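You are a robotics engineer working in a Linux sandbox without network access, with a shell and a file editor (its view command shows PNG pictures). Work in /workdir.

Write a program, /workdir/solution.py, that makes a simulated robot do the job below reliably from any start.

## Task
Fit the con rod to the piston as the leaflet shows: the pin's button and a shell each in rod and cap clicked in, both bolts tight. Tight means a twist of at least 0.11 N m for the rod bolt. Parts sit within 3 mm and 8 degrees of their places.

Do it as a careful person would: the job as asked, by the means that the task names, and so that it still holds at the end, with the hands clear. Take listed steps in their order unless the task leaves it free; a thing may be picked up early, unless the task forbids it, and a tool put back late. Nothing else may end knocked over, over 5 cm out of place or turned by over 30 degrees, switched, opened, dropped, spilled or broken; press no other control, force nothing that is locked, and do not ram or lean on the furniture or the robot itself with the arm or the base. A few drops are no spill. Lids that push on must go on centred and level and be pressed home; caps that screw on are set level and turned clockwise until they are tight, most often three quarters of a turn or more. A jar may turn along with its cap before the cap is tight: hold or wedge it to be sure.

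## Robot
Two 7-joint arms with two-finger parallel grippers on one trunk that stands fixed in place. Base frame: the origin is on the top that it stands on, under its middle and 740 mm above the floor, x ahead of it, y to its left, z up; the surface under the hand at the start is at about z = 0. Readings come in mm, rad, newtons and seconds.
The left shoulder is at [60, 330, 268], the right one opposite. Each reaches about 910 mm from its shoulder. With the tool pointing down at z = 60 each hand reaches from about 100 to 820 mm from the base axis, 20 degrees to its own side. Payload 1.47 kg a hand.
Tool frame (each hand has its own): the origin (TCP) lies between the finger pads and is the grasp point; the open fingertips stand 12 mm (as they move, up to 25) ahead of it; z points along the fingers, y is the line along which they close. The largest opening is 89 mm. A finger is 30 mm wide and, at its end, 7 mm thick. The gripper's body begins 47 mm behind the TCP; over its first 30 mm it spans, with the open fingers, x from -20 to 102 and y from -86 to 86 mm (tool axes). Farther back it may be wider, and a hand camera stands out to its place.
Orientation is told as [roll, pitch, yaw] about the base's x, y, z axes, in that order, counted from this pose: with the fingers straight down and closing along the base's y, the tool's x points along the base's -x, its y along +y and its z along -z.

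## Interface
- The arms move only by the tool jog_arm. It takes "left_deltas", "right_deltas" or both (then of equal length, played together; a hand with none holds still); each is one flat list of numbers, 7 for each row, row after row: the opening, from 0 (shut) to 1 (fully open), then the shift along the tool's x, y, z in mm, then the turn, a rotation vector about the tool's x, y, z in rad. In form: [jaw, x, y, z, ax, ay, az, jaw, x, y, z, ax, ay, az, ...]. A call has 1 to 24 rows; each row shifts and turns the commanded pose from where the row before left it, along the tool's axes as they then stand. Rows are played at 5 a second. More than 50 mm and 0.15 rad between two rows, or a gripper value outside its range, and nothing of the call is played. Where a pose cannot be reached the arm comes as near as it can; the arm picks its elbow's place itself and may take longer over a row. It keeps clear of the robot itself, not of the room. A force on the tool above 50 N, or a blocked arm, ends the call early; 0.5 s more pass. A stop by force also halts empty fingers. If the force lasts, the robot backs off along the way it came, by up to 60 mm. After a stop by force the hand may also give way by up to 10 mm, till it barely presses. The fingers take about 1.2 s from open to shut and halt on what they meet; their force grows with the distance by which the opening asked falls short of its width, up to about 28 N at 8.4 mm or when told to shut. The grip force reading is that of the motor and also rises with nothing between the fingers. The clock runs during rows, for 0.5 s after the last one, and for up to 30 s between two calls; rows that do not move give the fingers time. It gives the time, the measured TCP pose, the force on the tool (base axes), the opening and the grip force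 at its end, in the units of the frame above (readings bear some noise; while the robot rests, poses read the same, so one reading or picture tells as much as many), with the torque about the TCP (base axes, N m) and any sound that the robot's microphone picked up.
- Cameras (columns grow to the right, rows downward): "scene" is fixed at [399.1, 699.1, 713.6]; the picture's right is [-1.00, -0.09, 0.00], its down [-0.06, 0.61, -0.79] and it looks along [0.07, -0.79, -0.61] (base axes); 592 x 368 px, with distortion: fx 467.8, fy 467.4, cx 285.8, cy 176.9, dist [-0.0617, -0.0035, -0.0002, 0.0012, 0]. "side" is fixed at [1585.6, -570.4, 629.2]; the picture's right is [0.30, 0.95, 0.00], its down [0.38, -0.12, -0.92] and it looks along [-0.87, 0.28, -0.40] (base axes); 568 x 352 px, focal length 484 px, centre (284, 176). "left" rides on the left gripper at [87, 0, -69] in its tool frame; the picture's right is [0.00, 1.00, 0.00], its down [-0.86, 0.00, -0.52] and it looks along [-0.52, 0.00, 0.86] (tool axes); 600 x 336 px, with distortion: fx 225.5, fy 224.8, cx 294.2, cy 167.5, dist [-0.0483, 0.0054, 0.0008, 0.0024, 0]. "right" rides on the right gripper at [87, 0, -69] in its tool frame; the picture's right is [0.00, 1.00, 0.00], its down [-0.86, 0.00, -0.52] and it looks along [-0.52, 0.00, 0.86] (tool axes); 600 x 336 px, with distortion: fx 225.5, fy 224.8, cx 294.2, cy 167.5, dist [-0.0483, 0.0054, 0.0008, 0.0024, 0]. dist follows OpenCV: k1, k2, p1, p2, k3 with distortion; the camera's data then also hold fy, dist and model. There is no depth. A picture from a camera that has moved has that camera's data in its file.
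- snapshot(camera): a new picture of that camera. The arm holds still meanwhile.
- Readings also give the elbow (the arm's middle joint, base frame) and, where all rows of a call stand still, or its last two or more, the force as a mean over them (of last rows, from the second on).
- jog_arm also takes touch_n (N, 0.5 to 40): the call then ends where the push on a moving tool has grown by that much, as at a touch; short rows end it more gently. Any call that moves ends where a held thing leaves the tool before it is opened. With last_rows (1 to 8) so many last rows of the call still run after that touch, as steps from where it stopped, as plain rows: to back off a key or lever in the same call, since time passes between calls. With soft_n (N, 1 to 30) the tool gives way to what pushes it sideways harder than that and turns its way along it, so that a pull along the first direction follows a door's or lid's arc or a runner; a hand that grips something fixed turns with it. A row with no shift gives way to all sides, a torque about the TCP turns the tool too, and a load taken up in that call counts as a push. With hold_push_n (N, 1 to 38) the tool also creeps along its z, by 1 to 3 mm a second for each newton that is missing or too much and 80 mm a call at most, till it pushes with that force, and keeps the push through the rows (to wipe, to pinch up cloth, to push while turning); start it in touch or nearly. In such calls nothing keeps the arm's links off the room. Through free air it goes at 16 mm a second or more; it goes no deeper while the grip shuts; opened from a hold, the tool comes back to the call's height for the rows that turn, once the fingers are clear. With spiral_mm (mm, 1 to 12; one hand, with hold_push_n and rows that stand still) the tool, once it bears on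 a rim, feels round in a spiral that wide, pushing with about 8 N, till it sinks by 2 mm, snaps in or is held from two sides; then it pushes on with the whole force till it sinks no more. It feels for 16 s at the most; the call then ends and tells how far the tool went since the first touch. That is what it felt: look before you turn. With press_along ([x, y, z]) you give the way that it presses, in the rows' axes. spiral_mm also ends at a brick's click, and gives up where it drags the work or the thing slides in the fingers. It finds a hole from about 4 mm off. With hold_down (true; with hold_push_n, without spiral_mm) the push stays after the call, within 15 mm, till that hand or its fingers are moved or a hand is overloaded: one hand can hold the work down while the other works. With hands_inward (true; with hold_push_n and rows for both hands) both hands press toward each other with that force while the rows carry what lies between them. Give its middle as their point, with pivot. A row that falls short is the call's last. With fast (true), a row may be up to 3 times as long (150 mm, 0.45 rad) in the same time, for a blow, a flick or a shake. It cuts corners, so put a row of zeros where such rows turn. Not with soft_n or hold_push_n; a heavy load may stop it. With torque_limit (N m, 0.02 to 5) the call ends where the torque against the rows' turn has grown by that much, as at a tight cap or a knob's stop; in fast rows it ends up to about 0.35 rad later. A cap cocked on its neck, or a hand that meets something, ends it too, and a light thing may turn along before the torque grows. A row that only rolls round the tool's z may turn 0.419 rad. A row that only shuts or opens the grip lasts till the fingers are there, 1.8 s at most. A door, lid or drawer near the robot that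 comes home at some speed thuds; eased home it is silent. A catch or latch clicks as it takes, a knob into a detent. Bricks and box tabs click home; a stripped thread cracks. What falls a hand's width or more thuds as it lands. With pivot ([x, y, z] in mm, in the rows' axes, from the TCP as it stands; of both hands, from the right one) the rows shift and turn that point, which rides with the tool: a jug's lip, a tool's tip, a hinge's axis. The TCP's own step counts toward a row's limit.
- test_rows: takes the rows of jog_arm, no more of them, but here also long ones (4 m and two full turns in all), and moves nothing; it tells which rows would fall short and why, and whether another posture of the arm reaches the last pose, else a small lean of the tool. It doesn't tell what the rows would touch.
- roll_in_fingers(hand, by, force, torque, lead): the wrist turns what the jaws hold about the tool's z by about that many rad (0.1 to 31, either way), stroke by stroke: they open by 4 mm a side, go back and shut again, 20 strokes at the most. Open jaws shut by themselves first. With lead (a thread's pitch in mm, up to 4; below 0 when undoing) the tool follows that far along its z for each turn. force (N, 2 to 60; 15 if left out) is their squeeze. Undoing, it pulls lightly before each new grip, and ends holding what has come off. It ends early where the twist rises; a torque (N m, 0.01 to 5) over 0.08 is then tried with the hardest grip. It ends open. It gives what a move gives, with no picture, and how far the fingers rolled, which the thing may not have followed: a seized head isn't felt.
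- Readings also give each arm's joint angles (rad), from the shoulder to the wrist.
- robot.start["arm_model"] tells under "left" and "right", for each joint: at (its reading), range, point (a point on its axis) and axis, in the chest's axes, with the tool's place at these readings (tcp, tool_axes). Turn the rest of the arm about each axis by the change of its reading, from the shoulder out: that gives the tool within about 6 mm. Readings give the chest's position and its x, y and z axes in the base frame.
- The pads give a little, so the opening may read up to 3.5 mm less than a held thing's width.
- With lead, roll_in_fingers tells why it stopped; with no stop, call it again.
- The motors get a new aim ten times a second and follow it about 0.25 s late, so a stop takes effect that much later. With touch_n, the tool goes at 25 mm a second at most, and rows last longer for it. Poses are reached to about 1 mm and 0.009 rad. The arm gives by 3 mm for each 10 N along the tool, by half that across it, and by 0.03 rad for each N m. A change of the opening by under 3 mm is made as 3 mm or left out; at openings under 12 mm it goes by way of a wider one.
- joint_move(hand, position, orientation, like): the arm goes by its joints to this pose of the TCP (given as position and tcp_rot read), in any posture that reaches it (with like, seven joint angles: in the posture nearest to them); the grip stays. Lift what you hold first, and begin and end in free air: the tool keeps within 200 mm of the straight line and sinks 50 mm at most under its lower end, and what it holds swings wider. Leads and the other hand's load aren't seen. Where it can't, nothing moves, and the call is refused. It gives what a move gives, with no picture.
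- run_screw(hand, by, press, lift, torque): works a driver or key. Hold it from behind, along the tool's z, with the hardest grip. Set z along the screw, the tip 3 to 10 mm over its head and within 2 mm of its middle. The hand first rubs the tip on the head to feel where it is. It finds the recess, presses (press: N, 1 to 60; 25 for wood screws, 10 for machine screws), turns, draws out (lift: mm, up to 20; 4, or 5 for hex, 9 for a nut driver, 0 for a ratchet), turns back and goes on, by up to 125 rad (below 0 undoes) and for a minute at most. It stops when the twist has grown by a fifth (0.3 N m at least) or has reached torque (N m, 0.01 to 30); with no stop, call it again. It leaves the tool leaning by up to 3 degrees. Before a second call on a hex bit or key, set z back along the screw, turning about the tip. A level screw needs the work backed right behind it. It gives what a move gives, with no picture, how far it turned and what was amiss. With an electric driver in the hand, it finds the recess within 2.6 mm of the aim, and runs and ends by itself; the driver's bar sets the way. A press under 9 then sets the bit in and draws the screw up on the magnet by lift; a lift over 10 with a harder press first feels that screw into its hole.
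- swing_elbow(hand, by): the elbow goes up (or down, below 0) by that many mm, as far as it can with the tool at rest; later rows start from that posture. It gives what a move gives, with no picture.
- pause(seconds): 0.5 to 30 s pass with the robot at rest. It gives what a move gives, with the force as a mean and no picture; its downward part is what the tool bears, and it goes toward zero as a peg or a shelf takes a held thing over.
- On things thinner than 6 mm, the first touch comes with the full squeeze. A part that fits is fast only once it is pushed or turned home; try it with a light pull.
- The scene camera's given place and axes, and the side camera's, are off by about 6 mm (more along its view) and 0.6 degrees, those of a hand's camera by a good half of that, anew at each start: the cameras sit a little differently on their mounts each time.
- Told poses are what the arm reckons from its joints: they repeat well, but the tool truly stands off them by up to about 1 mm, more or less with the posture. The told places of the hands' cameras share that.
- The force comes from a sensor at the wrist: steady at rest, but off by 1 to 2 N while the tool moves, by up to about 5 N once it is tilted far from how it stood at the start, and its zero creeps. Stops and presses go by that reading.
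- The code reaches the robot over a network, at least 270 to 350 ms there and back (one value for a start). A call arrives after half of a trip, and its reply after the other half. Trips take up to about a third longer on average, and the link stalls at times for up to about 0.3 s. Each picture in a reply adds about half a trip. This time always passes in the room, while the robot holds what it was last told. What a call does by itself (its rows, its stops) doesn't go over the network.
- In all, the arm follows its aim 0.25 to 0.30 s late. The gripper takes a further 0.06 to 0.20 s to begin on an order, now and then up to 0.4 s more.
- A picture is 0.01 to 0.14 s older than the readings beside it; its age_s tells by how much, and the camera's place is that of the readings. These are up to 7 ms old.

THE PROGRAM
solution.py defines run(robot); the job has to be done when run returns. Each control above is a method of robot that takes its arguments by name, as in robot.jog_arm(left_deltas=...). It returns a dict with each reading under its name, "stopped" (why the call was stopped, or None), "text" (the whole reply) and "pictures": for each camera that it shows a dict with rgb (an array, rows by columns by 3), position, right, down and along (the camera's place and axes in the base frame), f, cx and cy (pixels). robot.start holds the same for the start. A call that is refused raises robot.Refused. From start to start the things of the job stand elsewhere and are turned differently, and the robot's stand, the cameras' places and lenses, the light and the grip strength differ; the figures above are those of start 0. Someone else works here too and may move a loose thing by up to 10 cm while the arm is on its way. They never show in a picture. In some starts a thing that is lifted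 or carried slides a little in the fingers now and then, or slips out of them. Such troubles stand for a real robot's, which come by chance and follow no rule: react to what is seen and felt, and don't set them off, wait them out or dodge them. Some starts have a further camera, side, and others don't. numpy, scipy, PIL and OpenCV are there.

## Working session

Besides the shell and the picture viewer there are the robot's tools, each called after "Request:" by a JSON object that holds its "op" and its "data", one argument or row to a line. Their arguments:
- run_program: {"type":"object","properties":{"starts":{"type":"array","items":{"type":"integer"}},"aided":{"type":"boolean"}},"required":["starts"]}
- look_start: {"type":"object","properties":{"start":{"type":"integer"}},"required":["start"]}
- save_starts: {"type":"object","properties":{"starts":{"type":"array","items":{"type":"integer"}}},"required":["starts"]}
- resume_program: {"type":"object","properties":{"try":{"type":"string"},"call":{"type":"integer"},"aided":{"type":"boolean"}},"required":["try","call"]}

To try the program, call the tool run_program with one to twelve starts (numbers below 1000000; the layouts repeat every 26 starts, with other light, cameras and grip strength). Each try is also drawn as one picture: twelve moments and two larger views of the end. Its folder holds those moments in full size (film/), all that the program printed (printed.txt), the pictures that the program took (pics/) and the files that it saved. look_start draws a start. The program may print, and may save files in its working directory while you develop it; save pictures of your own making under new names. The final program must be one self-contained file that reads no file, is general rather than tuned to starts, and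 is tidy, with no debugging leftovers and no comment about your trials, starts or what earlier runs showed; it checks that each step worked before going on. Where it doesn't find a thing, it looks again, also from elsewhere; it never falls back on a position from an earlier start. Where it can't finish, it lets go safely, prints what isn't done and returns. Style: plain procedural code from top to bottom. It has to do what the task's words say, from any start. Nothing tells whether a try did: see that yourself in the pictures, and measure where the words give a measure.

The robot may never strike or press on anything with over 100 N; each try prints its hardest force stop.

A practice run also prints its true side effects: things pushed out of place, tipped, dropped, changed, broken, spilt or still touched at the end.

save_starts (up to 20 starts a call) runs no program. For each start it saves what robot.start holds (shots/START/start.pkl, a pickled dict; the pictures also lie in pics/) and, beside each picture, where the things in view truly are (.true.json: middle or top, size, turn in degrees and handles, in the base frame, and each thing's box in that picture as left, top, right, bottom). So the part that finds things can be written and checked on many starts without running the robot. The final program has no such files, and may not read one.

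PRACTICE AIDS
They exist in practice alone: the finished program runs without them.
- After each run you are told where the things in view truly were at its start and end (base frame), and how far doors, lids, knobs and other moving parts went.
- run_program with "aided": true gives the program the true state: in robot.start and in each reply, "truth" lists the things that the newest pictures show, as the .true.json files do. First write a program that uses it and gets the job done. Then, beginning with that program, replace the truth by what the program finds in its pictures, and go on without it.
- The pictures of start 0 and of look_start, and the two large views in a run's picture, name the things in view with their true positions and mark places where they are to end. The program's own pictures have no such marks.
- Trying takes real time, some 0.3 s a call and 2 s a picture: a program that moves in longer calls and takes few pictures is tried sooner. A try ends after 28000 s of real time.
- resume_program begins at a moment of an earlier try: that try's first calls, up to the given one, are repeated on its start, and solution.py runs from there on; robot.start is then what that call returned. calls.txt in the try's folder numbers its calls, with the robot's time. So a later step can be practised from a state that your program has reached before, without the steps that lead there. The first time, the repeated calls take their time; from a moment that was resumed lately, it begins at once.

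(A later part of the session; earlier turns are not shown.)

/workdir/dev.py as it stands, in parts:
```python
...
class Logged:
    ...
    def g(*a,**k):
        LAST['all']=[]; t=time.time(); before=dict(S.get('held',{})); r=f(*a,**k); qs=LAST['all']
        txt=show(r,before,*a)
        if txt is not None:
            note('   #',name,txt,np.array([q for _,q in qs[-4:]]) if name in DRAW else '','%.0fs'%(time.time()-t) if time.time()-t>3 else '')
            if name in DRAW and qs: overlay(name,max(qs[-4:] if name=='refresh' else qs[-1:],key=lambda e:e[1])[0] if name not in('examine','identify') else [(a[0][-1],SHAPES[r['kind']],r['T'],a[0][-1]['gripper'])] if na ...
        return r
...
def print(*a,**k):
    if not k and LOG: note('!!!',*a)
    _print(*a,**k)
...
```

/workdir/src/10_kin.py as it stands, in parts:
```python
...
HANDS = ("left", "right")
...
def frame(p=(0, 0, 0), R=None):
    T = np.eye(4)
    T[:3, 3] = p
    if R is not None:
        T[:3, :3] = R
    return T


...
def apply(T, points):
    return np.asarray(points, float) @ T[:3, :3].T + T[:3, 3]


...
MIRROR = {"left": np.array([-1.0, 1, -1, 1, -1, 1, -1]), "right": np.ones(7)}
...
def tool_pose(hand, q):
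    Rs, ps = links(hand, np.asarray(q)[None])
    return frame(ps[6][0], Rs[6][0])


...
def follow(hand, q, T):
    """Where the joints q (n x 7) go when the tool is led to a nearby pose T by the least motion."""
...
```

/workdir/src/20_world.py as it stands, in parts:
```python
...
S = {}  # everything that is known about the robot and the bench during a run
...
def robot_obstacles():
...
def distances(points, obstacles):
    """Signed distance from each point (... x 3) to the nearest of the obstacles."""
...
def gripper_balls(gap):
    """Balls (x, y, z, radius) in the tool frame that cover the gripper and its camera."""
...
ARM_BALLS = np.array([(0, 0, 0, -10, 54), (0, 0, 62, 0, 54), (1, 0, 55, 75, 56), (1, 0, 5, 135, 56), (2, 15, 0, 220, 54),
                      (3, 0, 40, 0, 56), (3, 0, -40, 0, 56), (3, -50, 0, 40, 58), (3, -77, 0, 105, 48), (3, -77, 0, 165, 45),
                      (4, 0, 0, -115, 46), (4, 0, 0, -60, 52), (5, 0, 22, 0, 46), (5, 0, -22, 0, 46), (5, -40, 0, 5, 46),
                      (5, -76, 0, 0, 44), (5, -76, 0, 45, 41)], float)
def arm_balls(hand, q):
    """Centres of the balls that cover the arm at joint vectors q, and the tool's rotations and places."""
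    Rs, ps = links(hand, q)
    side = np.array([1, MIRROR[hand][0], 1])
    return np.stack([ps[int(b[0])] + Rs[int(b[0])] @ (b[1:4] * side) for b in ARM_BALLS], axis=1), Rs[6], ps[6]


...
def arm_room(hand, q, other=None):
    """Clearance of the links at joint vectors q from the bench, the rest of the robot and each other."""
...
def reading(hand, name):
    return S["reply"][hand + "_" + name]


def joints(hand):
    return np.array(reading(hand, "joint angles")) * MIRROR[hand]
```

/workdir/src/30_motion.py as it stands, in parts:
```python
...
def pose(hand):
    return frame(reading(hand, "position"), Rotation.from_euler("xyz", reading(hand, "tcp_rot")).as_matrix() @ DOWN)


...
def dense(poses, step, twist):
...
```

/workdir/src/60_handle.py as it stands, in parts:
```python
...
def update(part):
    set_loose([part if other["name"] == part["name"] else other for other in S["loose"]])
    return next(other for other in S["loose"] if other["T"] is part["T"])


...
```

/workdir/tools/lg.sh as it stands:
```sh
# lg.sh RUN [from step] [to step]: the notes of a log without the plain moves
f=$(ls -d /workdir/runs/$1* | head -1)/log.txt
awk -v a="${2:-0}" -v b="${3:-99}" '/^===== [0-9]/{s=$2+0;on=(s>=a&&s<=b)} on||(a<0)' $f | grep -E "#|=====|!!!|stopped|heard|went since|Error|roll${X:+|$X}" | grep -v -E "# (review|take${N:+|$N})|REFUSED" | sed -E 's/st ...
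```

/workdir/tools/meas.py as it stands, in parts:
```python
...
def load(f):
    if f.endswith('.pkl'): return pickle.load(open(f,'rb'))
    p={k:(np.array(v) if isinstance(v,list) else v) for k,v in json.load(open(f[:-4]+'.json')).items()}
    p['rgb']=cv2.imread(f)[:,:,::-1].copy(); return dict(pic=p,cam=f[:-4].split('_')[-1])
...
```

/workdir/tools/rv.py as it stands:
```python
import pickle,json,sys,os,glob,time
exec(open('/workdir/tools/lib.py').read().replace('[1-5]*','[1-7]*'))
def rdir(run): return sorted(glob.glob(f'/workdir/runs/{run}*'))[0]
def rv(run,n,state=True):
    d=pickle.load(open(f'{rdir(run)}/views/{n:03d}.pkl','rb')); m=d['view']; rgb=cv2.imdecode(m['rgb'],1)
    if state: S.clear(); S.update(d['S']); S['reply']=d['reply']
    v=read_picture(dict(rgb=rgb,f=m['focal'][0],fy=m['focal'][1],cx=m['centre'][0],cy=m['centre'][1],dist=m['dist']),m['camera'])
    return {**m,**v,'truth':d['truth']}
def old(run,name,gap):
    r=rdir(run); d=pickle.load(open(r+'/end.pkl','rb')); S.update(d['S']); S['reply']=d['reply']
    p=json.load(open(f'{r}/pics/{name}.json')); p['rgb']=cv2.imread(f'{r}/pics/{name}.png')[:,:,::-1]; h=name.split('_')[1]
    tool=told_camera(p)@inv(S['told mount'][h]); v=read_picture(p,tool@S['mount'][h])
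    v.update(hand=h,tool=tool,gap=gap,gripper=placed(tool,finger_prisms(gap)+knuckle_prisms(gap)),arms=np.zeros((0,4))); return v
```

```bash
cd /workdir && cat src/65_fit_in.py src/70_job.py
```

```text
# ----------------------------------------------------------------------------------------------
# Putting parts into their seats
# ----------------------------------------------------------------------------------------------
# How far each thing in the fixture may have shifted and turned since it was last seen, along and about its own axes.
PLAY = {"fixture": ((0, 0, 0), (0, 0, 0)), "piston": ((0.3, 0.3, 0), (0, 0, 1.0)), "rod": ((0.5, 0.7, 0.5), (0.4, 0.4, 1.0)),
        "pin": ((0.3, 0.3, 1.0), (0, 0, 0)), "lined cap": ((0.5, 0.5, 0.5), (0.5, 0.5, 1.0))}
# For each part: the push at which its way in ends (N), how far beyond that end it is told to go, and how far short it may stop (mm).
STROKES = {"rod": (6, 5, 9), "pin": (6, 0, 4), "button": (5, 3, 5.5), "dowel": (4, 3, 2.5), "copper shell": (4, 3, 2.5),
           "bright shell": (4, 3, 2.5), "lined cap": (7, 5, 2.5), "bolt": (5, 0, 8)}
LEADING = {**{kind: (0, 0, 0) for kind in STROKES}, "pin": (0, 0, -31.3), "dowel": (0, 0, -8), "bolt": (0, 0, -47.7)}


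def fitted(name):
    return S["fitted"][name][1]


def set_fitted(name, kind, T):
    S["fitted"][name] = kind, T
    if kind in ("rod", "lined cap", "bolt"):
        S["obstacles"][name] = boxes(kind, T)


def fitted_prisms(but=None):
    return [p for name, (kind, T) in S["fitted"].items() if name not in ("leaflet", but) for p in placed(T, PRISMS[kind])]


def refresh(view):
    """Fits the things in the fixture to a view, and gives the shift by which this arm in this posture sees them all."""
    names = [name for name in PLAY if name in S["fitted"]]
    blocks = [freedoms(view["tool"][:3, 3], np.eye(3), (0.8, 0.8, 0.8), (0.15, 0.15, 0.15))]
    blocks += [freedoms(fitted(name)[:3, 3], fitted(name)[:3, :3], *PLAY[name]) for name in names]

    def only(*numbers):
        return np.concatenate([ways * (number in numbers) for number, ways in enumerate(blocks)])

    sights = [(view, SHAPES[name], fitted(name), only(0, number), view["gripper"] + fitted_prisms(name)) for number, name in enumerate(names, 1)]
    amount, quality = max((align(sights, search) for search in (False, True)), key=lambda found: found[1])
    if quality < 0.15:
        return np.eye(4)
    for number, name in enumerate(names, 1):
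        set_fitted(name, name, displaced(fitted(name), amount @ only(number)))
    return displaced(view["tool"], amount @ only(0)) @ inv(view["tool"])


def in_fixture(name, offset):
    """A seat on a thing in the fixture: a function that gives its pose, as a view shows it if one is passed."""
    return lambda view=None: (refresh(view) if view else np.eye(4)) @ fitted(name) @ offset


def in_cap(view=None):
    """The seat of the shell in the cap, which lies on the bench."""
    cap = find("cap")
    if view:
        seen = judge([read_bench(view)], cap)
        if seen and seen["score"] < 0.12:
            review([view], centre(cap), 130)
            raise Trouble("the cap is not where it was")
        set_loose([seen if seen and part is cap else part for part in S["loose"]])
    return known("cap")["T"] @ UPSIDE_DOWN


def feel(hand, way, push, radius):
    """Presses along a way and feels round in a spiral until what the hand holds sinks in."""
    play(hand, [np.r_[S["jaw"][hand], np.zeros(6)]] * 2, hold_push_n=push, spiral_mm=radius, press_along=(way @ pose(hand)[:3, :3]).tolist())
    S["aim"][hand] = pose(hand)


def snapped():
    return any("snap" in sound or "click" in sound for sound in S["heard"])


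def lead_in(hand, kind, seat, spin):
    """Aims what a hand holds at its seat and leads it in; tells whether it went in, or else draws it back."""
    way, (push, beyond, slack) = WAYS[kind], STROKES[kind]
    there = seat()

    def tool_at(station):
        return there @ spin @ station @ inv(S["held"][hand]["part"])

    def short():
        return (inv(there) @ pose(hand) @ S["held"][hand]["part"])[2, 3] - way[-1][2, 3]

    for attempt in range(3):
        for _ in range(3):
            glide(hand, tool_at(way[0]), step=12, touch_n=12)
            there = seat(examine(hand))
            if np.all(np.less(gap_between(pose(hand), tool_at(way[0])), (3, 0.06))):
                break
        glide(hand, tool_at(way[0]))
        if len(way) > 2 and line(hand, tool_at(way[1]), step=8, touch_n=6):
            continue
        settle(hand, tool_at(way[-2]), apply(S["held"][hand]["part"], LEADING[kind]))
        play(hand, rows_between(hand, tool_at(way[-2]), tool_at(shift(z=-beyond) @ way[-1]), 3), touch_n=push)
        if short() > slack and kind != "rod":
            feel(hand, -there[:3, 2], push + 2, 2.5 + attempt)
        for firm in (12, 17) if kind == "button" and short() <= slack else ():
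            if not snapped():
                line(hand, moved(pose(hand), -(firm + 6) * there[:3, 2]), step=2, touch_n=firm)
        if short() <= slack:
            return True
        glide(hand, moved(commanded(hand), (way[-2][2, 3] - way[-1][2, 3] - short() + 6) * there[:3, 2]), step=6)
    glide(hand, tool_at(way[0]), step=12)
    return False


def insert(name, kind, seat):
    """Fetches a part, leads it into its seat, lets go and notes where it was left.

    A part that will not go in is put down, to be taken anew. One that slips out at its seat may have fallen into it."""
    option = fetch(kind, seat())
    hand, S["heard"] = option["hand"], []
    try:
        went_in = lead_in(take_up(option), kind, seat, option["turn"])
    except Trouble:
        if hand in S["held"] or norm(apply(inv(seat()), S["last seen"][kind])[:2]) > 10 + SIZE[kind] / 8:
            raise
        went_in = True
    if not went_in:
        glide(hand, option["poses"][0], step=12)
        put_down(hand, prospects(kind, seat()))
        raise Trouble(f"the {kind} did not go into its seat")
    left_at = inv(seat()) @ pose(hand) @ S["held"][hand]["part"] if hand in S["held"] else WAYS[kind][-1]
    let_go(hand, option["hold"]["open"])
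    set_fitted(name, kind, seat() @ shift(z=left_at[2, 3]))
    S["to fit"].remove(kind)
    glide(hand, pose(hand) @ shift(z=-55), step=12)


def missing(name):
    """Notes that a part is not in its seat after all, and gives the trouble to raise."""
    kind, T = S["fitted"].pop(name)
    S["obstacles"].pop(name, None)
    S["to fit"].append(kind)
    lose(kind, T[:3, 3])
    return Trouble(f"the {kind} is not in its seat")


def press(name, kind, seat, tips, push):
    """Inserts a part if it is not there yet, and presses shut fingertips on it along its seat's axis; tells how far short of its place it then is."""
    if name not in S["fitted"]:
        insert(name, kind, seat)
    way = [shift(z=max((inv(seat()) @ fitted(name))[2, 3], 0) + 12), shift()]
    option = cheapest([{**o, "cost": o["cost"] + hold["cost"]} for hold in tips for o in place_options(seat(), SPINS[kind], way, hold, S["fitted"])])
    if not option:
        raise Hopeless(f"no hand gets to the {kind} to press it")
    set_gap(option["hand"], 0)
    hand, first = take_up(option), option["poses"][0]
    there = seat(look(hand))
    aim, end = (there @ option["turn"] @ station @ inv(option["hold"]["part"]) for station in way)
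    glide(hand, aim, step=12, touch_n=12)
    settle(hand, aim)
    near, deep = (moved(end, height * there[:3, 2]) for height in (7, -push - 3))
    if not play(hand, rows_between(hand, aim, near, 2.5), touch_n=push):
        play(hand, rows_between(hand, near, deep, max(1.2, (push + 10) / 23)), touch_n=push)
    short = (pose(hand)[:3, 3] - end[:3, 3]) @ there[:3, 2]
    set_fitted(name, kind, seat() @ shift(z=max(short, 0)))
    glide(hand, aim, first, step=10)
    if short < -4:
        raise missing(name)
    return short


def push_home(name, kind, seat, tips, pushes):
    """Presses a part, more firmly each time, until it stands home."""
    if all(press(name, kind, seat, tips, push) > 2.8 for push in pushes):
        raise Hopeless(f"the {kind} does not go home")
    set_fitted(name, kind, seat())


def click_home(kind, seat, tips, push):
    """Presses a part, more firmly each time, until it has been heard to snap in and stands home."""
    for extra in (0, 3, 6):
        short = press(kind, kind, seat, tips, push + extra)
        if snapped() and short < 3:
            break
    if short > (3 if snapped() else 1.2):
        raise Hopeless(f"the {kind} did not click in")
    set_fitted(kind, kind, seat())


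def tighten(name, seat):
    """Turns a bolt down by its head, and tells whether the twist rose to what is asked."""
    hold = holds((0, 0, 13.8), EX, -EZ, 11, 15, (0,), margin=6)[0]
    option = cheapest(place_options(seat(), SPINS["bolt"], [shift(z=45), shift()], hold, [name]))
    if not option:
        raise Hopeless(f"no hand gets to the {name}")
    set_gap(option["hand"], hold["open"])
    hand = take_up(option)
    glide(hand, option["poses"][1])
    there = seat(look(hand))
    proud = (inv(seat()) @ fitted(name))[2, 3]
    grasp = there @ option["turn"] @ inv(hold["part"])
    glide(hand, moved(grasp, (proud + 22) * EZ))
    settle(hand, moved(grasp, (proud + 22) * EZ))
    for _ in range(5):
        line(hand, moved(grasp, proud * EZ), step=3, touch_n=5)
        reply = call("roll_in_fingers", hand=hand, by=20, force=15, torque=0.16, lead=1.25)
        S["aim"][hand], S["jaw"][hand] = pose(hand), reading(hand, "finger_gap") / FULL_GAP
        tight = "rose to the torque" in (reply["stopped"] or "")
        set_gap(hand, hold["open"])
        if tight:
            break
        proud = max(proud - 3.2, 0)
    glide(hand, moved(pose(hand), 50 * EZ), step=12)
    return tight


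# ----------------------------------------------------------------------------------------------
# The job
# ----------------------------------------------------------------------------------------------
def begin(robot):
    """Takes in the start, sets each hand's camera right on its own fingers, and gives the views so far."""
    S.update({"robot": robot, "reply": robot.start, "obstacles": robot_obstacles(), "unknown height": 270.0, "fitted": {},
              "loose": [], "dropped": set(), "last seen": {}, "held": {}, "heard": [], "failures": 0, "jaw": {hand: 1.0 for hand in HANDS},
              "to fit": ["rod", "pin", "button", "dowel", "dowel", "copper shell", "bright shell", "cap", "bolt", "bolt"]})
    pictures = robot.start["pictures"]
    S["aim"] = {hand: pose(hand) for hand in HANDS}
    S["told mount"] = {hand: inv(pose(hand)) @ told_camera(pictures[hand]) for hand in HANDS}
    S["mount"] = dict(S["told mount"])
    views = [hand_view(name, picture) if name in HANDS else read_picture(picture, told_camera(picture)) for name, picture in pictures.items()]
    for hand in HANDS:
        own = [view for view in views if view.get("hand") == hand]
        glide(hand, moved(pose(hand), max(345 - pose(hand)[2, 3], 0) * EZ), step=40)
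        for gap in (45, 14):
            set_gap(hand, gap)
            own.append(look(hand))
        calibrate_on_fingers(own)
        views += own[1:]
    return views


def survey(views):
    """Finds the fixture, the piston, the leaflet and the loose parts."""
    F = rough_fixture(views)[0]
    for height in (430, 480, 530):
        set_fixture(F)
        choose_parking()
        views = views + tour([apply(F, (u, v, 0)) for u in (-330, 0, 330) for v in (-100, 200)], height)
        hand_views = [view for view in views if "hand" in view]
        seen, quality = calibrate_on_fixture(hand_views, rough_fixture(views)[0])
        agrees, F = gap_between(seen, F)[0] < 60 and quality > 0.3, seen
        if agrees:
            break
    else:
        raise Trouble("the fixture was not found")
    set_fixture(F)
    piston = fit(hand_views, SHAPES["piston"], F, freedoms(F[:3, 3], np.eye(3), (0.5, 0.5, 0), (0, 0, 2)), placed(F, PRISMS["fixture"]))[0]
    S["fitted"] = {"fixture": ("fixture", F), "piston": ("piston", piston)}
    hand_views = [view for view in hand_views if not 30 < view["gap"] < 60]
    leaflet, score = find_leaflet(hand_views)
    if score > 1:
        S["fitted"]["leaflet"] = ("leaflet", leaflet)
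        S["obstacles"]["leaflet"] = [block(leaflet, (-215, -100 + 0.72 * z, z), (215, 100, z + 30)) for z in range(0, 270, 30)]
    S["unknown height"] = 0.0
    review(hand_views)
    return views


def fit_rod():
    push_home("rod", "rod", in_fixture("fixture", shift(z=SPLIT_HEIGHT)), fingertips((0, 0, -20.2), closing=EY), (4, 10))


def fit_pin():
    seat = in_fixture("piston", shift(z=BORE_HEIGHT) @ ALONG_Y)
    push_home("pin", "pin", seat, fingertips((0, 7.5, 31.3), (45, 60, 32, 75, 88)), (8, 12, 16))


def fit_button():
    seat = in_fixture("piston", shift(0, -21.3, BORE_HEIGHT) @ ALONG_Y)
    click_home("button", seat, fingertips((0, 0, 20), (45, 60, 32, 75, 88)), 9)


def fit_dowel(side):
    push_home(f"dowel {side}", "dowel", in_fixture("rod", shift(side * BOLT_SPAN, 0, 2)), fingertips((0, 0, 8)), (4, 10))


def fit_shell(kind, seat):
    click_home(kind, seat, rolled(fingertips((0, 0, -16.6), closing=EY), (0, 12, -12)), 30)


def fit_copper_shell():
    fit_shell("copper shell", in_fixture("rod", np.eye(4)))


def fit_bright_shell():
    fit_shell("bright shell", in_cap)
    del S["fitted"]["bright shell"]
    S["to fit"][S["to fit"].index("cap")] = "lined cap"
    set_loose([{**part, "kind": "lined cap"} if part["kind"] == "cap" else part for part in S["loose"]])


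def fit_cap():
    push_home("lined cap", "lined cap", in_fixture("rod", np.eye(4)), fingertips((0, 0, 32.5)), (8, 16))


def bolt_seat(side):
    return in_fixture("lined cap", shift(side * BOLT_SPAN, 0, CAP_HEIGHT))


def set_bolt(side):
    """Puts a bolt into its hole if it is not there, and feels how far it stands out."""
    return press(f"bolt {side}", "bolt", bolt_seat(side), fingertips((0, 0, 13.8)), 4)


def tighten_bolt(side):
    if f"bolt {side}" not in S["fitted"]:
        set_bolt(side)
    tight = tighten(f"bolt {side}", bolt_seat(side))
    if set_bolt(side) > 2 or not tight:
        raise Trouble("the bolt is not tight yet")


STEPS = [("the rod in the piston", fit_rod), ("the pin", fit_pin), ("the pin's button", fit_button),
         ("the first dowel", fit_dowel, -1), ("the second dowel", fit_dowel, 1), ("the shell in the rod", fit_copper_shell),
         ("the shell in the cap", fit_bright_shell), ("the cap on the rod", fit_cap), ("the first bolt", set_bolt, -1),
         ("the second bolt", set_bolt, 1), ("tightening the first bolt", tighten_bolt, -1), ("tightening the second bolt", tighten_bolt, 1)]


def do_step(name, step, *given):
    for failures in range(12):
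        S["failures"] = failures
        try:
            return step(*given)
        except Trouble as trouble:
            print(f"{name}: {trouble}; trying again")
    raise Hopeless("it failed too often")


def clear_hands():
    """Puts down what is still held and takes the hands away from the work."""
    for hand in sorted(HANDS, key=lambda hand: hand not in S["held"]):
        for _ in range(3):
            try:
                if hand in S["held"]:
                    put_down(hand)
                park(hand)
                break
            except (Trouble, Hopeless) as trouble:
                print(f"clearing the {hand} hand: {trouble}")


def run(robot):
    done = 0
    try:
        survey(begin(robot))
        for step in STEPS:
            do_step(*step)
            done += 1
        print("The rod is fitted to the piston.")
    except (Trouble, Hopeless) as trouble:
        print(f"Stopped: {trouble}. Not done:", ", ".join(step[0] for step in STEPS[done:]))
    if "parking" in S:
        clear_hands()
```

```bash
cd /workdir && cat dev.py && cat tools/t31.py && W=210 sh tools/lg.sh 033_start11 0 3 | tail -40
```

```text
# ---------------- development helpers (not part of the final program)
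import time,pickle,os,traceback
np.set_printoptions(precision=2,suppress=True,linewidth=170)
def slim(v): return {**{k:x for k,x in v.items() if k not in ('light','slants','rgb','free','green','shade','foreign')},'rgb':v['rgb'].astype(np.uint8)}
def dump(tag,views=()):
    pickle.dump(dict(views=[slim(v) for v in views],S={k:x for k,x in S.items() if k not in ('robot','reply')},reply={k:x for k,x in S['reply'].items() if k!='pictures'}),open(tag+'.pkl','wb'))
def T2vec(T): return np.r_[T[:3,3],np.degrees(rotvec(T[:3,:3]))]
class Logged:
    def __init__(s,robot): s.r=robot; s.start=robot.start; s.Refused=robot.Refused; s.f=open('log.txt','w'); s.n=0; s.t=time.time()
    def __getattr__(s,name):
        def f(**k):
            short={a[:(1 if 'deltas' in a else 4)]:(len(b)//7 if 'deltas' in a else np.round(b,2).tolist() if isinstance(b,list) else b) for a,b in k.items() if a not in('position','orientation','like','hand')}
            h=k.get('hand') or k.get('camera') or ('left' if 'left_deltas' in k else 'right'); s.n+=1
            try: r=getattr(s.r,name)(**k)
            except s.Refused as e: s.n-=1; note('  ',name,short,'REFUSED',str(e)[:40],joints(h),np.array(k.get('like',0))*MIRROR[h],np.array(k.get('position',0)).round()); raise
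            if STRESS and name in('joint_move','jog_arm') and h in S.get('held',{}) and len(S['held'])==1 and LAST.get('drop') and not r['stopped'] and S['jaw'][h]==0 and r[h+'_position'][2]>90 and np.random.uniform()<STRESS:
                LAST['drop']=False; s.r.jog_arm(**{h+'_deltas':[min(1,(S['held'][h]['width']+25)/89),0,0,0,0,0,0]*2}); r=s.r.jog_arm(**{h+'_deltas':[0.]*14}); s.n+=2; r['stopped']='TEST DROP'
            if name=='snapshot': note(s.n,name,h); LAST['truth']=r.get('truth'); return r
            if 'like' in k: open('jm.txt','a').write(' '.join(map(str,[s.n,h,*np.round(k['like'],3),*r[h+'_joint angles'],*(arm_room(h,np.array([k['like'],r[h+'_joint angles']])*MIRROR[h]).round() if 'F' in S else (0,0))]))+'\n')
            extra=[l for l in r['text'].split('\n') if not l.startswith(('clock','left_','right_','chest','left joints','right joints','stopped','hardest press','stops so far'))]
            note(s.n,name[:5],h[0],short or '',r[h+'_position'],'f',r[h+'_contact_force'],'g',r[h+'_finger_gap'],(r['stopped'] or '').replace('the force on the tool changed by as much as was asked; the commanded pose now lies on the row','touch|').split('|')[0][:150],extra or '',('dq %.2f'%np.abs(np.array(r[h+'_joint angles'])-k['like']).max() if 'like' in k else ''))
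            return r
        return f
import re
def note(*a): print(re.sub(r'np.float64|array|[\'(){},]','',' '.join(map(str,a))).replace('  ',' '),file=LOG[0].f,flush=True)
LOG=[]; LAST={}
def logged(robot): LOG.append(Logged(robot)); return LOG[0]
_align=align
def align(sights,search):
    amount,q=_align(sights,search); LAST['all']=LAST.get('all',[])+[([(v,m,displaced(T,amount@w),c) for v,m,T,w,c in sights],q)]; return amount,q
def overlay(tag,sights):
    v=sights[-1][0]; px=[seen_edges(v,m,T,c)[1] for w,m,T,c in sights if w is v]
    a=np.concatenate(px) if len(sights)==1 or tag!='refresh' else px[-1]
    if not len(a): a=np.array([[200,100],[400,300]])
    lo,hi=np.maximum(a.min(0)-25,0).astype(int),(a.max(0)+25).astype(int); k=min(4,420/(hi-lo).max())
    im=cv2.resize((255*(v['rgb'][lo[1]:hi[1],lo[0]:hi[0],::-1]/255.)**.65).astype(np.uint8),None,fx=k,fy=k,interpolation=cv2.INTER_CUBIC)
    for i,p in enumerate(px):
        for x,y in (p-lo+.5)*k: cv2.circle(im,(int(x),int(y)),0,[(0,0,255),(0,255,255),(255,0,255),(255,255,0)][i%4],-1)
    os.makedirs('dbg',exist_ok=True); cv2.imwrite('dbg/%03d_%s.png'%(LOG[0].n,tag),im)
def watch(name,show):
    f=globals()[name]
    def g(*a,**k):
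        LAST['all']=[]; t=time.time(); before=dict(S.get('held',{})); r=f(*a,**k); qs=LAST['all']
        txt=show(r,before,*a)
        if txt is not None:
            note('   #',name,txt,np.array([q for _,q in qs[-4:]]) if name in DRAW else '','%.0fs'%(time.time()-t) if time.time()-t>3 else '')
            if name in DRAW and qs: overlay(name,max(qs[-4:] if name=='refresh' else qs[-1:],key=lambda e:e[1])[0] if name not in('examine','identify') else [(a[0][-1],SHAPES[r['kind']],r['T'],a[0][-1]['gripper'])] if name=='identify' else [(r,SHAPES[S['held'][a[0]]['kind']],r['tool']@S['held'][a[0]]['part'],gripper_prisms(a[0]))])
        return r
    globals()[name]=g
DRAW=('examine','refresh','insert_and_look','identify')
def _n(o): return o and (o['hand'],[i for k in HOLDS for i,h in enumerate(HOLDS[k]) if h is o['hold']][:1],round(o['cost'],1))
NAMES={'rod':'con rod','pin':'gudgeon pin','button':'pin button','dowel':'ring dowel','copper shell':'copper bearing shell','bright shell':'bright bearing shell','cap':'rod cap','lined cap':'rod cap','bolt':'rod bolt'}
def versus(kind,T,R):
    ts=[t for t in (LAST.get('truth') or []) if t['name']==NAMES[kind]]
    if not ts: return 'TRUE?'
    c=apply(T,MIDDLE[kind]); t=min(ts,key=lambda t:norm(t['centre']-c)); tilt=np.degrees(np.arccos(min(abs(T[2,2]),1)))
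    return 'TRUE',((t['centre']-c)@R).round(1),'tilt %d/%.0f'%(t['tilt'],tilt)
watch('examine',lambda r,b,h:(S['held'][h]['kind'],(T2vec(S['held'][h]['part']@inv(b[h]['part'])@frame(b[h]['pad']))-np.r_[b[h]['pad'],0,0,0]).round(1),versus(S['held'][h]['kind'],LAST['tool']@S['held'][h]['part'],pose(h)[:3,:3])))
watch('refresh',lambda r,b,v:(apply(r,v['tool'][:3,3])-v['tool'][:3,3],{n[:3]:T2vec(inv(S['F'])@fitted(n)).round(1).tolist() for n in ('piston','rod','lined cap') if n in S['fitted']}))
watch('identify',lambda r,b,vs,p:r and (r['kind'],r['rest'],round(r['score'],2),centre(r).round(),(centre(r)-centre(p)).round(1),versus(r['kind'],r['T'],np.eye(3))))
watch('review',lambda r,b,*a:[(p['kind'][:3]+str(p['rest']),int(100*p['score'])) for p in S['loose']])
watch('fetch',lambda r,b,*a:(r['hand'],round(r['cost'],1),r['poses'][1][:3,2]))
watch('take',lambda r,b,p,o:(p['kind'],_n(o)))
watch('press',lambda r,b,k,*a:(k,round(r,1)))
watch('insert',lambda r,b,n,k,s:(k,(inv(s())@fitted(n))[:3,3].round(1)))
watch('drag_clear',lambda r,b,p:(p['kind'],centre(p).round()));watch('put_down',lambda r,b,*a:'');watch('hand_over',lambda r,b,*a:'')
VIEWS=[]
_look=look
def look(hand):
    v=_look(hand); LAST['tool']=v['tool']; LAST['tools']=LAST.get('tools',[])[-3:]+[v['tool']]; m=slim(v); m['rgb']=cv2.imencode('.png',m['rgb'])[1]
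    os.makedirs('views',exist_ok=True); pickle.dump(dict(view=m,truth=LAST.get('truth'),S={k:x for k,x in S.items() if k not in ('robot','reply')},reply={k:x for k,x in S['reply'].items() if k!='pictures'}),open('views/%03d.pkl'%LOG[0].n,'wb')); return v
_do_step=do_step
def do_step(name,*a):
    i=[s[0] for s in STEPS].index(name); LAST['drop']=True; dump('step%d'%i); note('=====',i,name,'call',LOG[0].n,'%.0fs'%(time.time()-LOG[0].t)); _do_step(name,*a)
_print=print
def print(*a,**k):
    if not k and LOG: note('!!!',*a)
    _print(*a,**k)
_run=run
def run(robot):
    robot=logged(robot)
    try: (resume(robot) if RESUME else _run(robot))
    except Exception: note(traceback.format_exc()); raise
    finally: note('===== end %.0fs'%(time.time()-LOG[0].t)); dump('end')
RESUME=None; STRESS=0
def resume(robot):
    d,i,j=RESUME; S.update(pickle.loads(bytes.fromhex(STATE))); S.update(robot=robot,reply=robot.start)
    for step in STEPS[i:j]: do_step(*step)
exec(open('tools/rv.py').read())
def state(run,i):
    d=pickle.load(open(f'{rdir(run)}/step{i}.pkl','rb')); S.clear(); S.update(d['S']); S['reply']=d['reply']; S['failures']=0
SEATS={'rod':(0,lambda:in_fixture("fixture", shift(z=SPLIT_HEIGHT))),'pin':(1,lambda:in_fixture("piston", shift(z=BORE_HEIGHT) @ ALONG_Y)),'button':(2,lambda:in_fixture("piston", shift(0, -21.3, BORE_HEIGHT) @ ALONG_Y)),
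 'dowel':(4,lambda:in_fixture("rod", shift(BOLT_SPAN, 0, 2))),'copper shell':(5,lambda:in_fixture("rod", np.eye(4))),'lined cap':(7,lambda:in_fixture("rod", np.eye(4))),'bolt':(9,lambda:bolt_seat(1))}
if __name__=='__main__' and len(sys.argv)>1:
  for kind in sys.argv[2:] or SEATS:
    state(sys.argv[1],SEATS[kind][0]); t=time.time()
    on=prospects(kind,SEATS[kind][1]()())
    print(kind,'%.0fs'%(time.time()-t),detours(kind,on)[0])
    for h in HANDS: print('  ',h,' '.join('%d:%.1f'%(n,on[h,n][0]) for n in range(len(HOLDS[kind])) if on[h,n][0]<np.inf))
 # examine rod [ 0 0 0.1 -0 0 -0.1] TRUE [-0 -0.1 -0.3] tilt 0/0 [0.66] 
 # refresh [-0.73 0.16 -0.26] [0.55 0.55] 
74 r r: 17 touc: 6 [227.3 -250.4 121.0] f [1.1 -1.5 -3.8] g 26.8 row 17 touch 
 # insert rod [ 0 0 -0.6] 50s
 # refresh [-0.2 0.08 -0.16] [0.73 0.74] 
92 r r: 12 touc: 4 [210.3 -250.0 198.3] f [0.1 -0.6 0.6] g 0.0 row 8 touch 
 # press rod 0.4 69s
===== 1 the pin call 93 186s
 # identify pin 0 0.37 [ 129 -429 25.] [-0.1 0 -0.2] TRUE [0.9 0.4 0.6] tilt 90/90 [0.41 0.51 0.22 0.27] 
 # identify pin 0 0.3 [ 129 -429 26.] [0 0.2 0.2] TRUE [0.9 0.1 0.5] tilt 90/90 [0.28 0.3 0.18 0.2 ] 
 # examine pin [-0.1 -0 -0.2 -0.2 0 -0.4] TRUE [ 0.4 -0.3 -0.3] tilt 90/90 [0.5 0.51 0.51 0.51] 
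 # fetch right 4.3 [ 0.42 -0.46 -0.78] 21s
!!! the pin: the right hand did not arrive None; trying again
 # fetch right 3.9 [ 0.42 -0.46 -0.78] 
!!! the pin: the right hand did not arrive None; trying again
 # fetch right 3.9 [ 0.42 -0.46 -0.78] 
!!! the pin: the right hand did not arrive None; trying again
 # fetch right 4.1 [ 0.42 -0.46 -0.78] 
!!! the pin: the right hand did not arrive None; trying again
 # fetch right 4.0 [ 0.42 -0.46 -0.78] 
!!! the pin: the right hand did not arrive None; trying again
 # fetch right 4.5 [ 0.42 -0.46 -0.78] 
!!! the pin: the right hand did not arrive None; trying again
 # fetch right 4.9 [ 0.42 -0.46 -0.78] 
!!! the pin: the right hand did not arrive None; trying again
 # fetch right 7.4 [ 0.42 -0.46 -0.78] 
!!! the pin: the right hand did not arrive None; trying again
 # fetch right 7.8 [ 0.42 -0.46 -0.78] 
!!! the pin: the right hand did not arrive None; trying again
 # fetch right 6.3 [ 0.42 -0.46 -0.78] 
!!! the pin: the right hand did not arrive None; trying again
 # fetch right 6.8 [ 0.42 -0.46 -0.78] 
!!! the pin: the right hand did not arrive None; trying again
 # fetch right 9.3 [ 0.42 -0.46 -0.78] 
!!! the pin: the right hand did not arrive None; trying again
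!!! Stopped: it failed too often Not done: the pin the pins button the first dowel the second dowel the shell in the rod the shell in the cap the cap on the rod the first bolt the second bolt tightening the fir
!!! clearing the there is no way to put the pin down
!!! clearing the there is no way to put the pin down
!!! clearing the there is no way to put the pin down
===== end 283s
```

```bash
cd /workdir && awk '/^===== 1 /{on=1} on' runs/033_start11/log.txt | sed -n '18,50p' | cut -c1-260; grep -c . runs/033_start11/calls.txt; tail -5 runs/033_start11/calls.txt | cut -c1-300
```

```text
107 jog_a r r: 13 touc: 5 [168.1 -429.2 36.8] f [0.1 -0.5 -0.2] g 40.1  
108 jog_a r r: 2 [168.2 -429.2 36.9] f [0.6 -0.7 -0.2] g 23.9  
109 jog_a r r: 7 [168.6 -429.3 105.1] f [0.3 -0.6 -1.9] g 23.9  
110 snapshot right
  # examine pin [-0.1 -0. -0.2 -0.2 0. -0.4] TRUE [ 0.4 -0.3 -0.3] tilt 90/90 [0.5 0.51 0.51 0.51] 
  # take pin right [1] 6.8 20s
  # fetch right 4.3 [ 0.42 -0.46 -0.78] 21s
111 joint r [261.6 -435.7 133.0] f [-0.1 0.3 -2.6] g 23.9  dq 0.05
112 joint r [360.3 -374.6 151.5] f [0.2 0.4 -2.8] g 23.9  dq 0.07
113 joint r [368.4 -269.1 175.2] f [0.4 0.4 -2.2] g 23.9  dq 0.07
114 joint r [333.7 -156.8 236.0] f [0.3 0.1 -2.3] g 23.9  dq 0.08
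115 joint r [177.5 -105.0 220.1] f [0.4 0.3 -2.3] g 23.9  dq 0.07
116 joint r [92.8 -110.3 130.1] f [0.6 0.2 -1.9] g 23.9  dq 0.08
117 joint r [51.6 -155.4 98.2] f [0.5 -0.3 -1.6] g 23.9  dq 0.07
118 joint r [76.2 -218.3 106.7] f [0.2 0.5 -2.1] g 23.9  dq 0.03
119 jog_a r r: 5 touc: 12 [86.5 -230.4 88.0] f [0.0 -0.2 -2.5] g 23.9 ["right hand out of reach approached as far as the arm can: row 3 row 3: the arm would meet the robots body; short by 8.0 mm and 0.0 rad"] 
120 jog_a r r: 3 touc: 12 [86.4 -230.2 87.5] f [0.0 -0.2 -2.3] g 23.9 ["right hand out of reach approached as far as the arm can: row 1 row 1: the arm would meet the robots body; short by 10.0 mm and 0.0 rad"] 
!!! the pin: the right hand did not arrive None; trying again
  # fetch right 3.9 [ 0.42 -0.46 -0.78] 
121 joint r [76.1 -219.0 107.0] f [0.2 0.4 -2.5] g 23.9  dq 0.07
122 jog_a r r: 5 touc: 12 [86.0 -230.2 87.1] f [0.2 0.3 -2.2] g 23.9 ["right hand out of reach approached as far as the arm can: row 3 row 3: the arm would meet the robots body; short by 8.0 mm and 0.0 rad"] 
123 jog_a r r: 3 touc: 12 [85.9 -229.9 87.3] f [0.0 0.3 -2.0] g 23.9 ["right hand out of reach approached as far as the arm can: row 1 row 1: the arm would meet the robots body; short by 10.0 mm and 0.0 rad"] 
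!!! the pin: the right hand did not arrive None; trying again
  # fetch right 3.9 [ 0.42 -0.46 -0.78] 
124 joint r [75.8 -219.0 106.5] f [0.1 0.1 -2.5] g 23.9  dq 0.08
125 jog_a r r: 5 touc: 12 [86.5 -229.8 87.4] f [0.0 1.0 -2.8] g 23.9 ["right hand out of reach approached as far as the arm can: row 3 row 3: the arm would meet the robots body; short by 8.0 mm and 0.0 rad"] 
126 jog_a r r: 3 touc: 12 [86.6 -230.0 87.2] f [-0.1 0.5 -2.3] g 23.9 ["right hand out of reach approached as far as the arm can: row 1 row 1: the arm would meet the robots body; short by 10.0 mm and 0.0 rad"] 
!!! the pin: the right hand did not arrive None; trying again
  # fetch right 4.1 [ 0.42 -0.46 -0.78] 
127 joint r [75.9 -218.9 107.3] f [0.0 0.3 -2.7] g 23.9  dq 0.08
128 jog_a r r: 5 touc: 12 [86.8 -230.1 87.0] f [-0.1 0.3 -2.1] g 23.9 ["right hand out of reach approached as far as the arm can: row 3 row 3: the arm would meet the robots body; short by 8.0 mm and 0.0 rad"] 
129 jog_a r r: 3 touc: 12 [86.6 -229.8 87.2] f [0.0 0.3 -2.0] g 23.9 ["right hand out of reach approached as far as the arm can: row 1 row 1: the arm would meet the robots body; short by 10.0 mm and 0.0 rad"] 
!!! the pin: the right hand did not arrive None; trying again
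153
149 294.0 s jog_arm
150 295.1 s jog_arm
151 297.0 s joint_move
152 299.0 s jog_arm
153 300.1 s jog_arm
```

```bash
cd /workdir && ls runs/033_start11 runs/033_start11/film | head -60; cat tools/rv.py
```

```text
runs/033_start11:
calls.txt
dbg
end.pkl
film
film.png
jm.txt
log.txt
pics
printed.txt
solution.py
step0.pkl
step1.pkl
views

runs/033_start11/film:
00_0s.png
01_19s.png
02_37s.png
03_55s.png
04_73s.png
05_118s.png
06_135s.png
07_159s.png
08_190s.png
09_224s.png
10_264s.png
11_300s.png
import pickle,json,sys,os,glob,time
exec(open('/workdir/tools/lib.py').read().replace('[1-5]*','[1-7]*'))
def rdir(run): return sorted(glob.glob(f'/workdir/runs/{run}*'))[0]
def rv(run,n,state=True):
    d=pickle.load(open(f'{rdir(run)}/views/{n:03d}.pkl','rb')); m=d['view']; rgb=cv2.imdecode(m['rgb'],1)
    if state: S.clear(); S.update(d['S']); S['reply']=d['reply']
    v=read_picture(dict(rgb=rgb,f=m['focal'][0],fy=m['focal'][1],cx=m['centre'][0],cy=m['centre'][1],dist=m['dist']),m['camera'])
    return {**m,**v,'truth':d['truth']}
def old(run,name,gap):
    r=rdir(run); d=pickle.load(open(r+'/end.pkl','rb')); S.update(d['S']); S['reply']=d['reply']
    p=json.load(open(f'{r}/pics/{name}.json')); p['rgb']=cv2.imread(f'{r}/pics/{name}.png')[:,:,::-1]; h=name.split('_')[1]
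    tool=told_camera(p)@inv(S['told mount'][h]); v=read_picture(p,tool@S['mount'][h])
    v.update(hand=h,tool=tool,gap=gap,gripper=placed(tool,finger_prisms(gap)+knuckle_prisms(gap)),arms=np.zeros((0,4))); return v
```

```bash
cd /workdir && grep -h -B1 "out of reach" runs/03[1-3]*/log.txt | grep -v "^--" | grep "out of reach" | sed -E 's/f \[.*\] g//; s/approached as far as the arm can//' | cut -c1-200 | awk '{k=$0; sub(/^[0-9]+ /,"",k); print}' | awk 'NR%4==1' | head -40; grep -l "out of reach" runs/0[2-3]*/log.txt
```

```text
77 jog_a r r: 2 [471.7 -94.8 170.8]  27.3 [right hand out of reach : row 2 row 2: the arm is stretched; short by 5.0 mm and 0.0 rad] 
502 jog_a r r: 22 touc: 5 [357.8 -159.5 255.4]  26.9 ["right hand out of reach : row 5 row 5: the arm would meet the robots body; short by 0.0 mm and 0.105 rad"] 
436 jog_a r r: 18 touc: 5 [429.0 -231.0 259.6]  26.9 [right hand out of reach : row 6 row 6: joint 2 7 at its end 1 is at the shoulder; short by 0.0 mm and 0.122 rad] 
565 jog_a r r: 22 touc: 5 [357.7 -160.0 255.6]  26.8 ["right hand out of reach : row 5 row 5: the arm would meet the robots body; short by 0.0 mm and 0.105 rad"] 
119 jog_a r r: 5 touc: 12 [86.5 -230.4 88.0]  23.9 ["right hand out of reach : row 3 row 3: the arm would meet the robots body; short by 8.0 mm and 0.0 rad"] 
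125 jog_a r r: 5 touc: 12 [86.5 -229.8 87.4]  23.9 ["right hand out of reach : row 3 row 3: the arm would meet the robots body; short by 8.0 mm and 0.0 rad"] 
131 jog_a r r: 5 touc: 12 [86.1 -230.0 87.1]  23.9 ["right hand out of reach : row 3 row 3: the arm would meet the robots body; short by 8.0 mm and 0.0 rad"] 
137 jog_a r r: 5 touc: 12 [86.5 -230.3 87.6]  23.9 ["right hand out of reach : row 3 row 3: the arm would meet the robots body; short by 8.0 mm and 0.0 rad"] 
143 jog_a r r: 5 touc: 12 [86.3 -229.9 87.2]  23.9 ["right hand out of reach : row 3 row 3: the arm would meet the robots body; short by 8.0 mm and 0.0 rad"] 
149 jog_a r r: 5 touc: 12 [86.0 -230.6 87.2]  23.6 ["right hand out of reach : row 3 row 3: the arm would meet the robots body; short by 8.0 mm and 0.0 rad"] 
67 jog_a l l: 13 touc: 5 [186.9 181.1 48.1]  36.0 ["left hand out of reach : row 10 row 10: the arm would meet the robots body; short by 4.0 mm and 0.0 rad"] 
151 jog_a l l: 13 touc: 5 [187.1 181.3 47.8]  36.4 ["left hand out of reach : row 10 row 10: the arm would meet the robots body; short by 4.0 mm and 0.0 rad"] 
134 jog_a l l: 3 touc: 12 [105.5 234.5 89.9]  24.0 ["left hand out of reach : row 1 row 1: the arm would meet the robots body; short by 9.0 mm and 0.0 rad"] 
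174 jog_a l l: 3 touc: 12 [77.1 238.1 58.6]  0.0 ["left hand out of reach : row 1 row 1: the arm would meet the robots body; short by 10.0 mm and 0.0 rad"] 
184 jog_a l l: 3 touc: 12 [75.7 237.8 58.8]  0.0 ["left hand out of reach : row 1 row 1: the arm would meet the robots body; short by 11.0 mm and 0.0 rad"] 
195 jog_a l l: 3 touc: 12 [76.4 237.8 58.6]  0.0 ["left hand out of reach : row 1 row 1: the arm would meet the robots body; short by 10.0 mm and 0.0 rad"] 
214 jog_a l l: 4 touc: 12 [73.7 232.4 78.1]  0.0 ["left hand out of reach : row 1 row 1: the arm would meet the robots body; short by 9.0 mm and 0.0 rad"] 
236 jog_a l l: 5 touc: 12 [100.6 251.2 105.9]  0.0 ["left hand out of reach : row 1 row 1: the arm would meet the robots body; short by 11.0 mm and 0.0 rad"] 
runs/025_start0/log.txt
runs/025_start5/log.txt
runs/025_start6/log.txt
runs/025_start9/log.txt
runs/028_start0/log.txt
runs/028_start3/log.txt
runs/028_start4/log.txt
runs/028_start5/log.txt
runs/028_start6/log.txt
runs/031_start10/log.txt
runs/031_start12/log.txt
runs/031_start5/log.txt
runs/031_start8/log.txt
runs/033_start11/log.txt
runs/033_start19/log.txt
runs/033_start21/log.txt
```

```bash
cd /workdir && cat > tools/t40.py <<'E'
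exec(open('tools/rv.py').read())
def nearest(run):
    d=pickle.load(open(f'{rdir(run)}/end.pkl','rb')); S.clear(); S.update(d['S']); S['reply']=d['reply']
    for h in HANDS:
        q=joints(h); c,R,p=arm_balls(h,q[None]); T=pose(h); g=gripper_balls(reading(h,'finger_gap'))
        print(run,h,T[:3,3].round(),T[:3,2].round(2),T[:3,0].round(2),q.round(2))
        for name,sol in robot_obstacles().items():
            a=distances(c[0],sol)-ARM_BALLS[:,4]; b=distances(apply(T,g[:,:3]),sol)-g[:,3]
            print('   ',name,'arm',a[2:].min().round(),a[2:].argmin()+2,'tool',b.min().round(),g[b.argmin()].round())
        gaps=cdist(apply(T,g[:,:3]),c[0][:10])-g[:,3:]-ARM_BALLS[:10,4]; i=np.unravel_index(gaps.argmin(),gaps.shape); print('    tool-arm',gaps.min().round(),g[i[0]].round(),i[1])
for r in sys.argv[1:]: nearest(r)
E
python3 tools/t40.py 033_start11 033_start21
```

```text
033_start11 left [ 61. 589. 437.] [ 0.  0. -1.] [ 0. -1. -0.] [ 0.11 -1.02  0.56  1.93  0.55  2.08  2.3 ]
    mast arm 142.0 7 tool 159.0 [   0.    0. -160.   41.]
    left pedestal arm 43.0 2 tool 159.0 [   0.    0. -160.   41.]
    right pedestal arm 142.0 7 tool 159.0 [   0.    0. -160.   41.]
    tool-arm 131.0 [ 88.   7. -88.  15.] 9
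033_start11 right [  86. -230.   87.] [ 0.42 -0.46 -0.79] [-0.91 -0.2  -0.36] [ 2.68 -0.79 -0.9   2.97 -0.66  1.56 -0.78]
    mast arm 56.0 15 tool 159.0 [   0.    0. -160.   41.]
    left pedestal arm 142.0 7 tool 159.0 [   0.    0. -160.   41.]
    right pedestal arm 54.0 2 tool 23.0 [  0. -49. -50.  10.]
    tool-arm 62.0 [  4. -27. -88.  31.] 0
033_start21 left [-70. 556. 438.] [-0.  0. -1.] [ 0.5  -0.87 -0.  ] [ 0.63 -1.02  0.56  1.93  0.56  2.09  2.3 ]
    mast arm 142.0 7 tool 159.0 [   0.    0. -160.   41.]
    left pedestal arm 43.0 2 tool 159.0 [   0.    0. -160.   41.]
    right pedestal arm 142.0 7 tool 159.0 [   0.    0. -160.   41.]
    tool-arm 131.0 [ 88.   7. -88.  15.] 9
033_start21 right [  61. -590.  438.] [ 0.  0. -1.] [-0.  1.  0.] [-0.11 -1.02 -0.56  1.93 -0.55  2.08 -2.3 ]
    mast arm 142.0 7 tool 159.0 [   0.    0. -160.   41.]
    left pedestal arm 142.0 7 tool 159.0 [   0.    0. -160.   41.]
    right pedestal arm 43.0 2 tool 159.0 [   0.    0. -160.   41.]
    tool-arm 131.0 [ 88.  -7. -88.  15.] 9
```

View /workdir/runs/033_start11/film/11_300s.png

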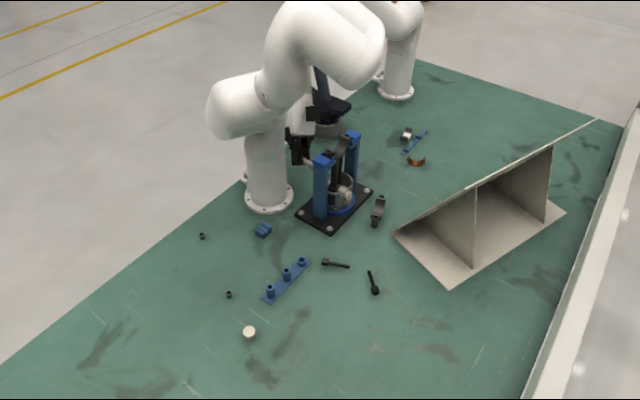

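```bash
cd /workdir && cat > tools/t41.py <<'E'
exec(open('tools/rv.py').read())
import re
for r in sorted(glob.glob('runs/03[1-9]*')):
    seen=set(); L=open(r+'/log.txt').read().split('\n')
    jm={int(l.split()[0]):l.split() for l in open(r+'/jm.txt')}
    for l in L:
        if 'would meet the robots body' in l and 'jog' in l and '0.0 rad' in l:
            n=int(l.split()[0]); h={'l':'left','r':'right'}[l.split()[2]]; p=np.array(re.search(r'\[([^\]]*)\] f',l).group(1).split(),float); gap=float(re.search(r' g (\S+)',l).group(1))
            key=tuple((p/4).round())
            if key in seen: continue
            seen.add(key)
            m=max(k for k in jm if k<n and jm[k][1]==h); q=np.array(jm[m][9:16],float)*MIRROR[h]
            S['obstacles']=robot_obstacles()
            T0=tool_pose(h,q); T=frame(p,T0[:3,:3]); qq=q[None]
            for X in dense([T0,T],10,.1): qq,_=follow(h,qq,X)
            c,R,_=arm_balls(h,qq); g=gripper_balls(gap); go_=gripper_balls(89)
            out=[]
            for name,sol in robot_obstacles().items():
                a=distances(c[0],sol)-ARM_BALLS[:,4]; b=distances(apply(T,g[:,:3]),sol)-g[:,3]; bo=distances(apply(T,go_[:,:3]),sol)-go_[:,3]
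                if a[3:].min()<45: out.append(f'{name[:5]} arm{a[3:].argmin()+3} {a[3:].min():.0f}')
                if b.min()<45: out.append(f'{name[:5]} tool{g[b.argmin()].round()} {b.min():.0f} open {bo.min():.0f}')
            gaps=cdist(apply(T,g[:,:3]),c[0][:10])-g[:,3:]-ARM_BALLS[:10,4]
            print(r[5:],n,h,p,gap,T[:3,2].round(1),'q4 %.2f'%qq[0,3],out,'tool-arm %.0f'%gaps.min(),'room %.0f'%arm_room(h,qq)[0])
E
python3 tools/t41.py
```

```text
033_start11 119 right [  86.5 -230.4   88. ] 23.9 [ 0.4 -0.5 -0.8] q4 2.97 ['right tool[  0. -49. -50.  10.] 23 open 5'] tool-arm 62 room 11
033_start11 123 right [  85.9 -229.9   87.3] 23.9 [ 0.4 -0.5 -0.8] q4 2.97 ['right tool[  0. -49. -50.  10.] 24 open 5'] tool-arm 63 room 12
033_start11 125 right [  86.5 -229.8   87.4] 23.9 [ 0.4 -0.5 -0.8] q4 2.97 ['right tool[  0. -49. -50.  10.] 24 open 5'] tool-arm 62 room 12
033_start11 150 right [  85.9 -230.4   87.4] 23.6 [ 0.4 -0.5 -0.8] q4 2.97 ['right tool[  0. -49. -50.  10.] 23 open 5'] tool-arm 62 room 12
033_start19 67 left [186.9 181.1  48.1] 36.0 [ 0.1 -0.3 -1. ] q4 2.95 ['left  tool[ 96.  -7. -79.  15.] 27 open 27'] tool-arm 66 room 5
033_start21 130 left [105.1 234.4  89.8] 24.0 [ 0.   0.9 -0.5] q4 2.68 ['left  tool[12. 15. 22.  3.] 26 open 22'] tool-arm 95 room 27
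033_start21 157 left [109.6 251.9  53.2] 0.0 [ 0.8  0.5 -0.3] q4 2.77 ['left  tool[ -5. -38. -60.  17.] 19 open 7'] tool-arm 106 room 31
033_start21 158 left [110.8 252.3  53. ] 0.0 [ 0.8  0.5 -0.3] q4 2.78 ['left  tool[ -5. -38. -60.  17.] 18 open 7'] tool-arm 106 room 31
033_start21 173 left [ 77.2 238.2  58.6] 0.0 [ 0.8  0.5 -0.3] q4 2.68 ['left  tool[-12.  -3.  21.   3.] 27 open 8'] tool-arm 113 room 33
033_start21 178 left [ 75.9 237.4  59.4] 0.0 [ 0.8  0.5 -0.3] q4 2.68 ['left  tool[-12.  -3.  21.   3.] 27 open 8'] tool-arm 114 room 32
033_start21 188 left [100.4 252.4 105.4] 0.0 [ 0.8  0.5 -0.3] q4 2.81 ['left  tool[ -5. -38. -60.  17.] 21 open 5'] tool-arm 65 room 9
033_start21 208 left [ 73.5 231.9  78.7] 0.0 [ 0.7  0.4 -0.6] q4 2.57 ['left  tool[  0. -39. -45.  10.] 27 open 0'] tool-arm 76 room 27
033_start21 229 left [ 73.  236.8  59.1] 0.0 [ 0.8  0.5 -0.3] q4 2.67 ['left  tool[-12.  -3.  21.   3.] 26 open 8'] tool-arm 115 room 32
```

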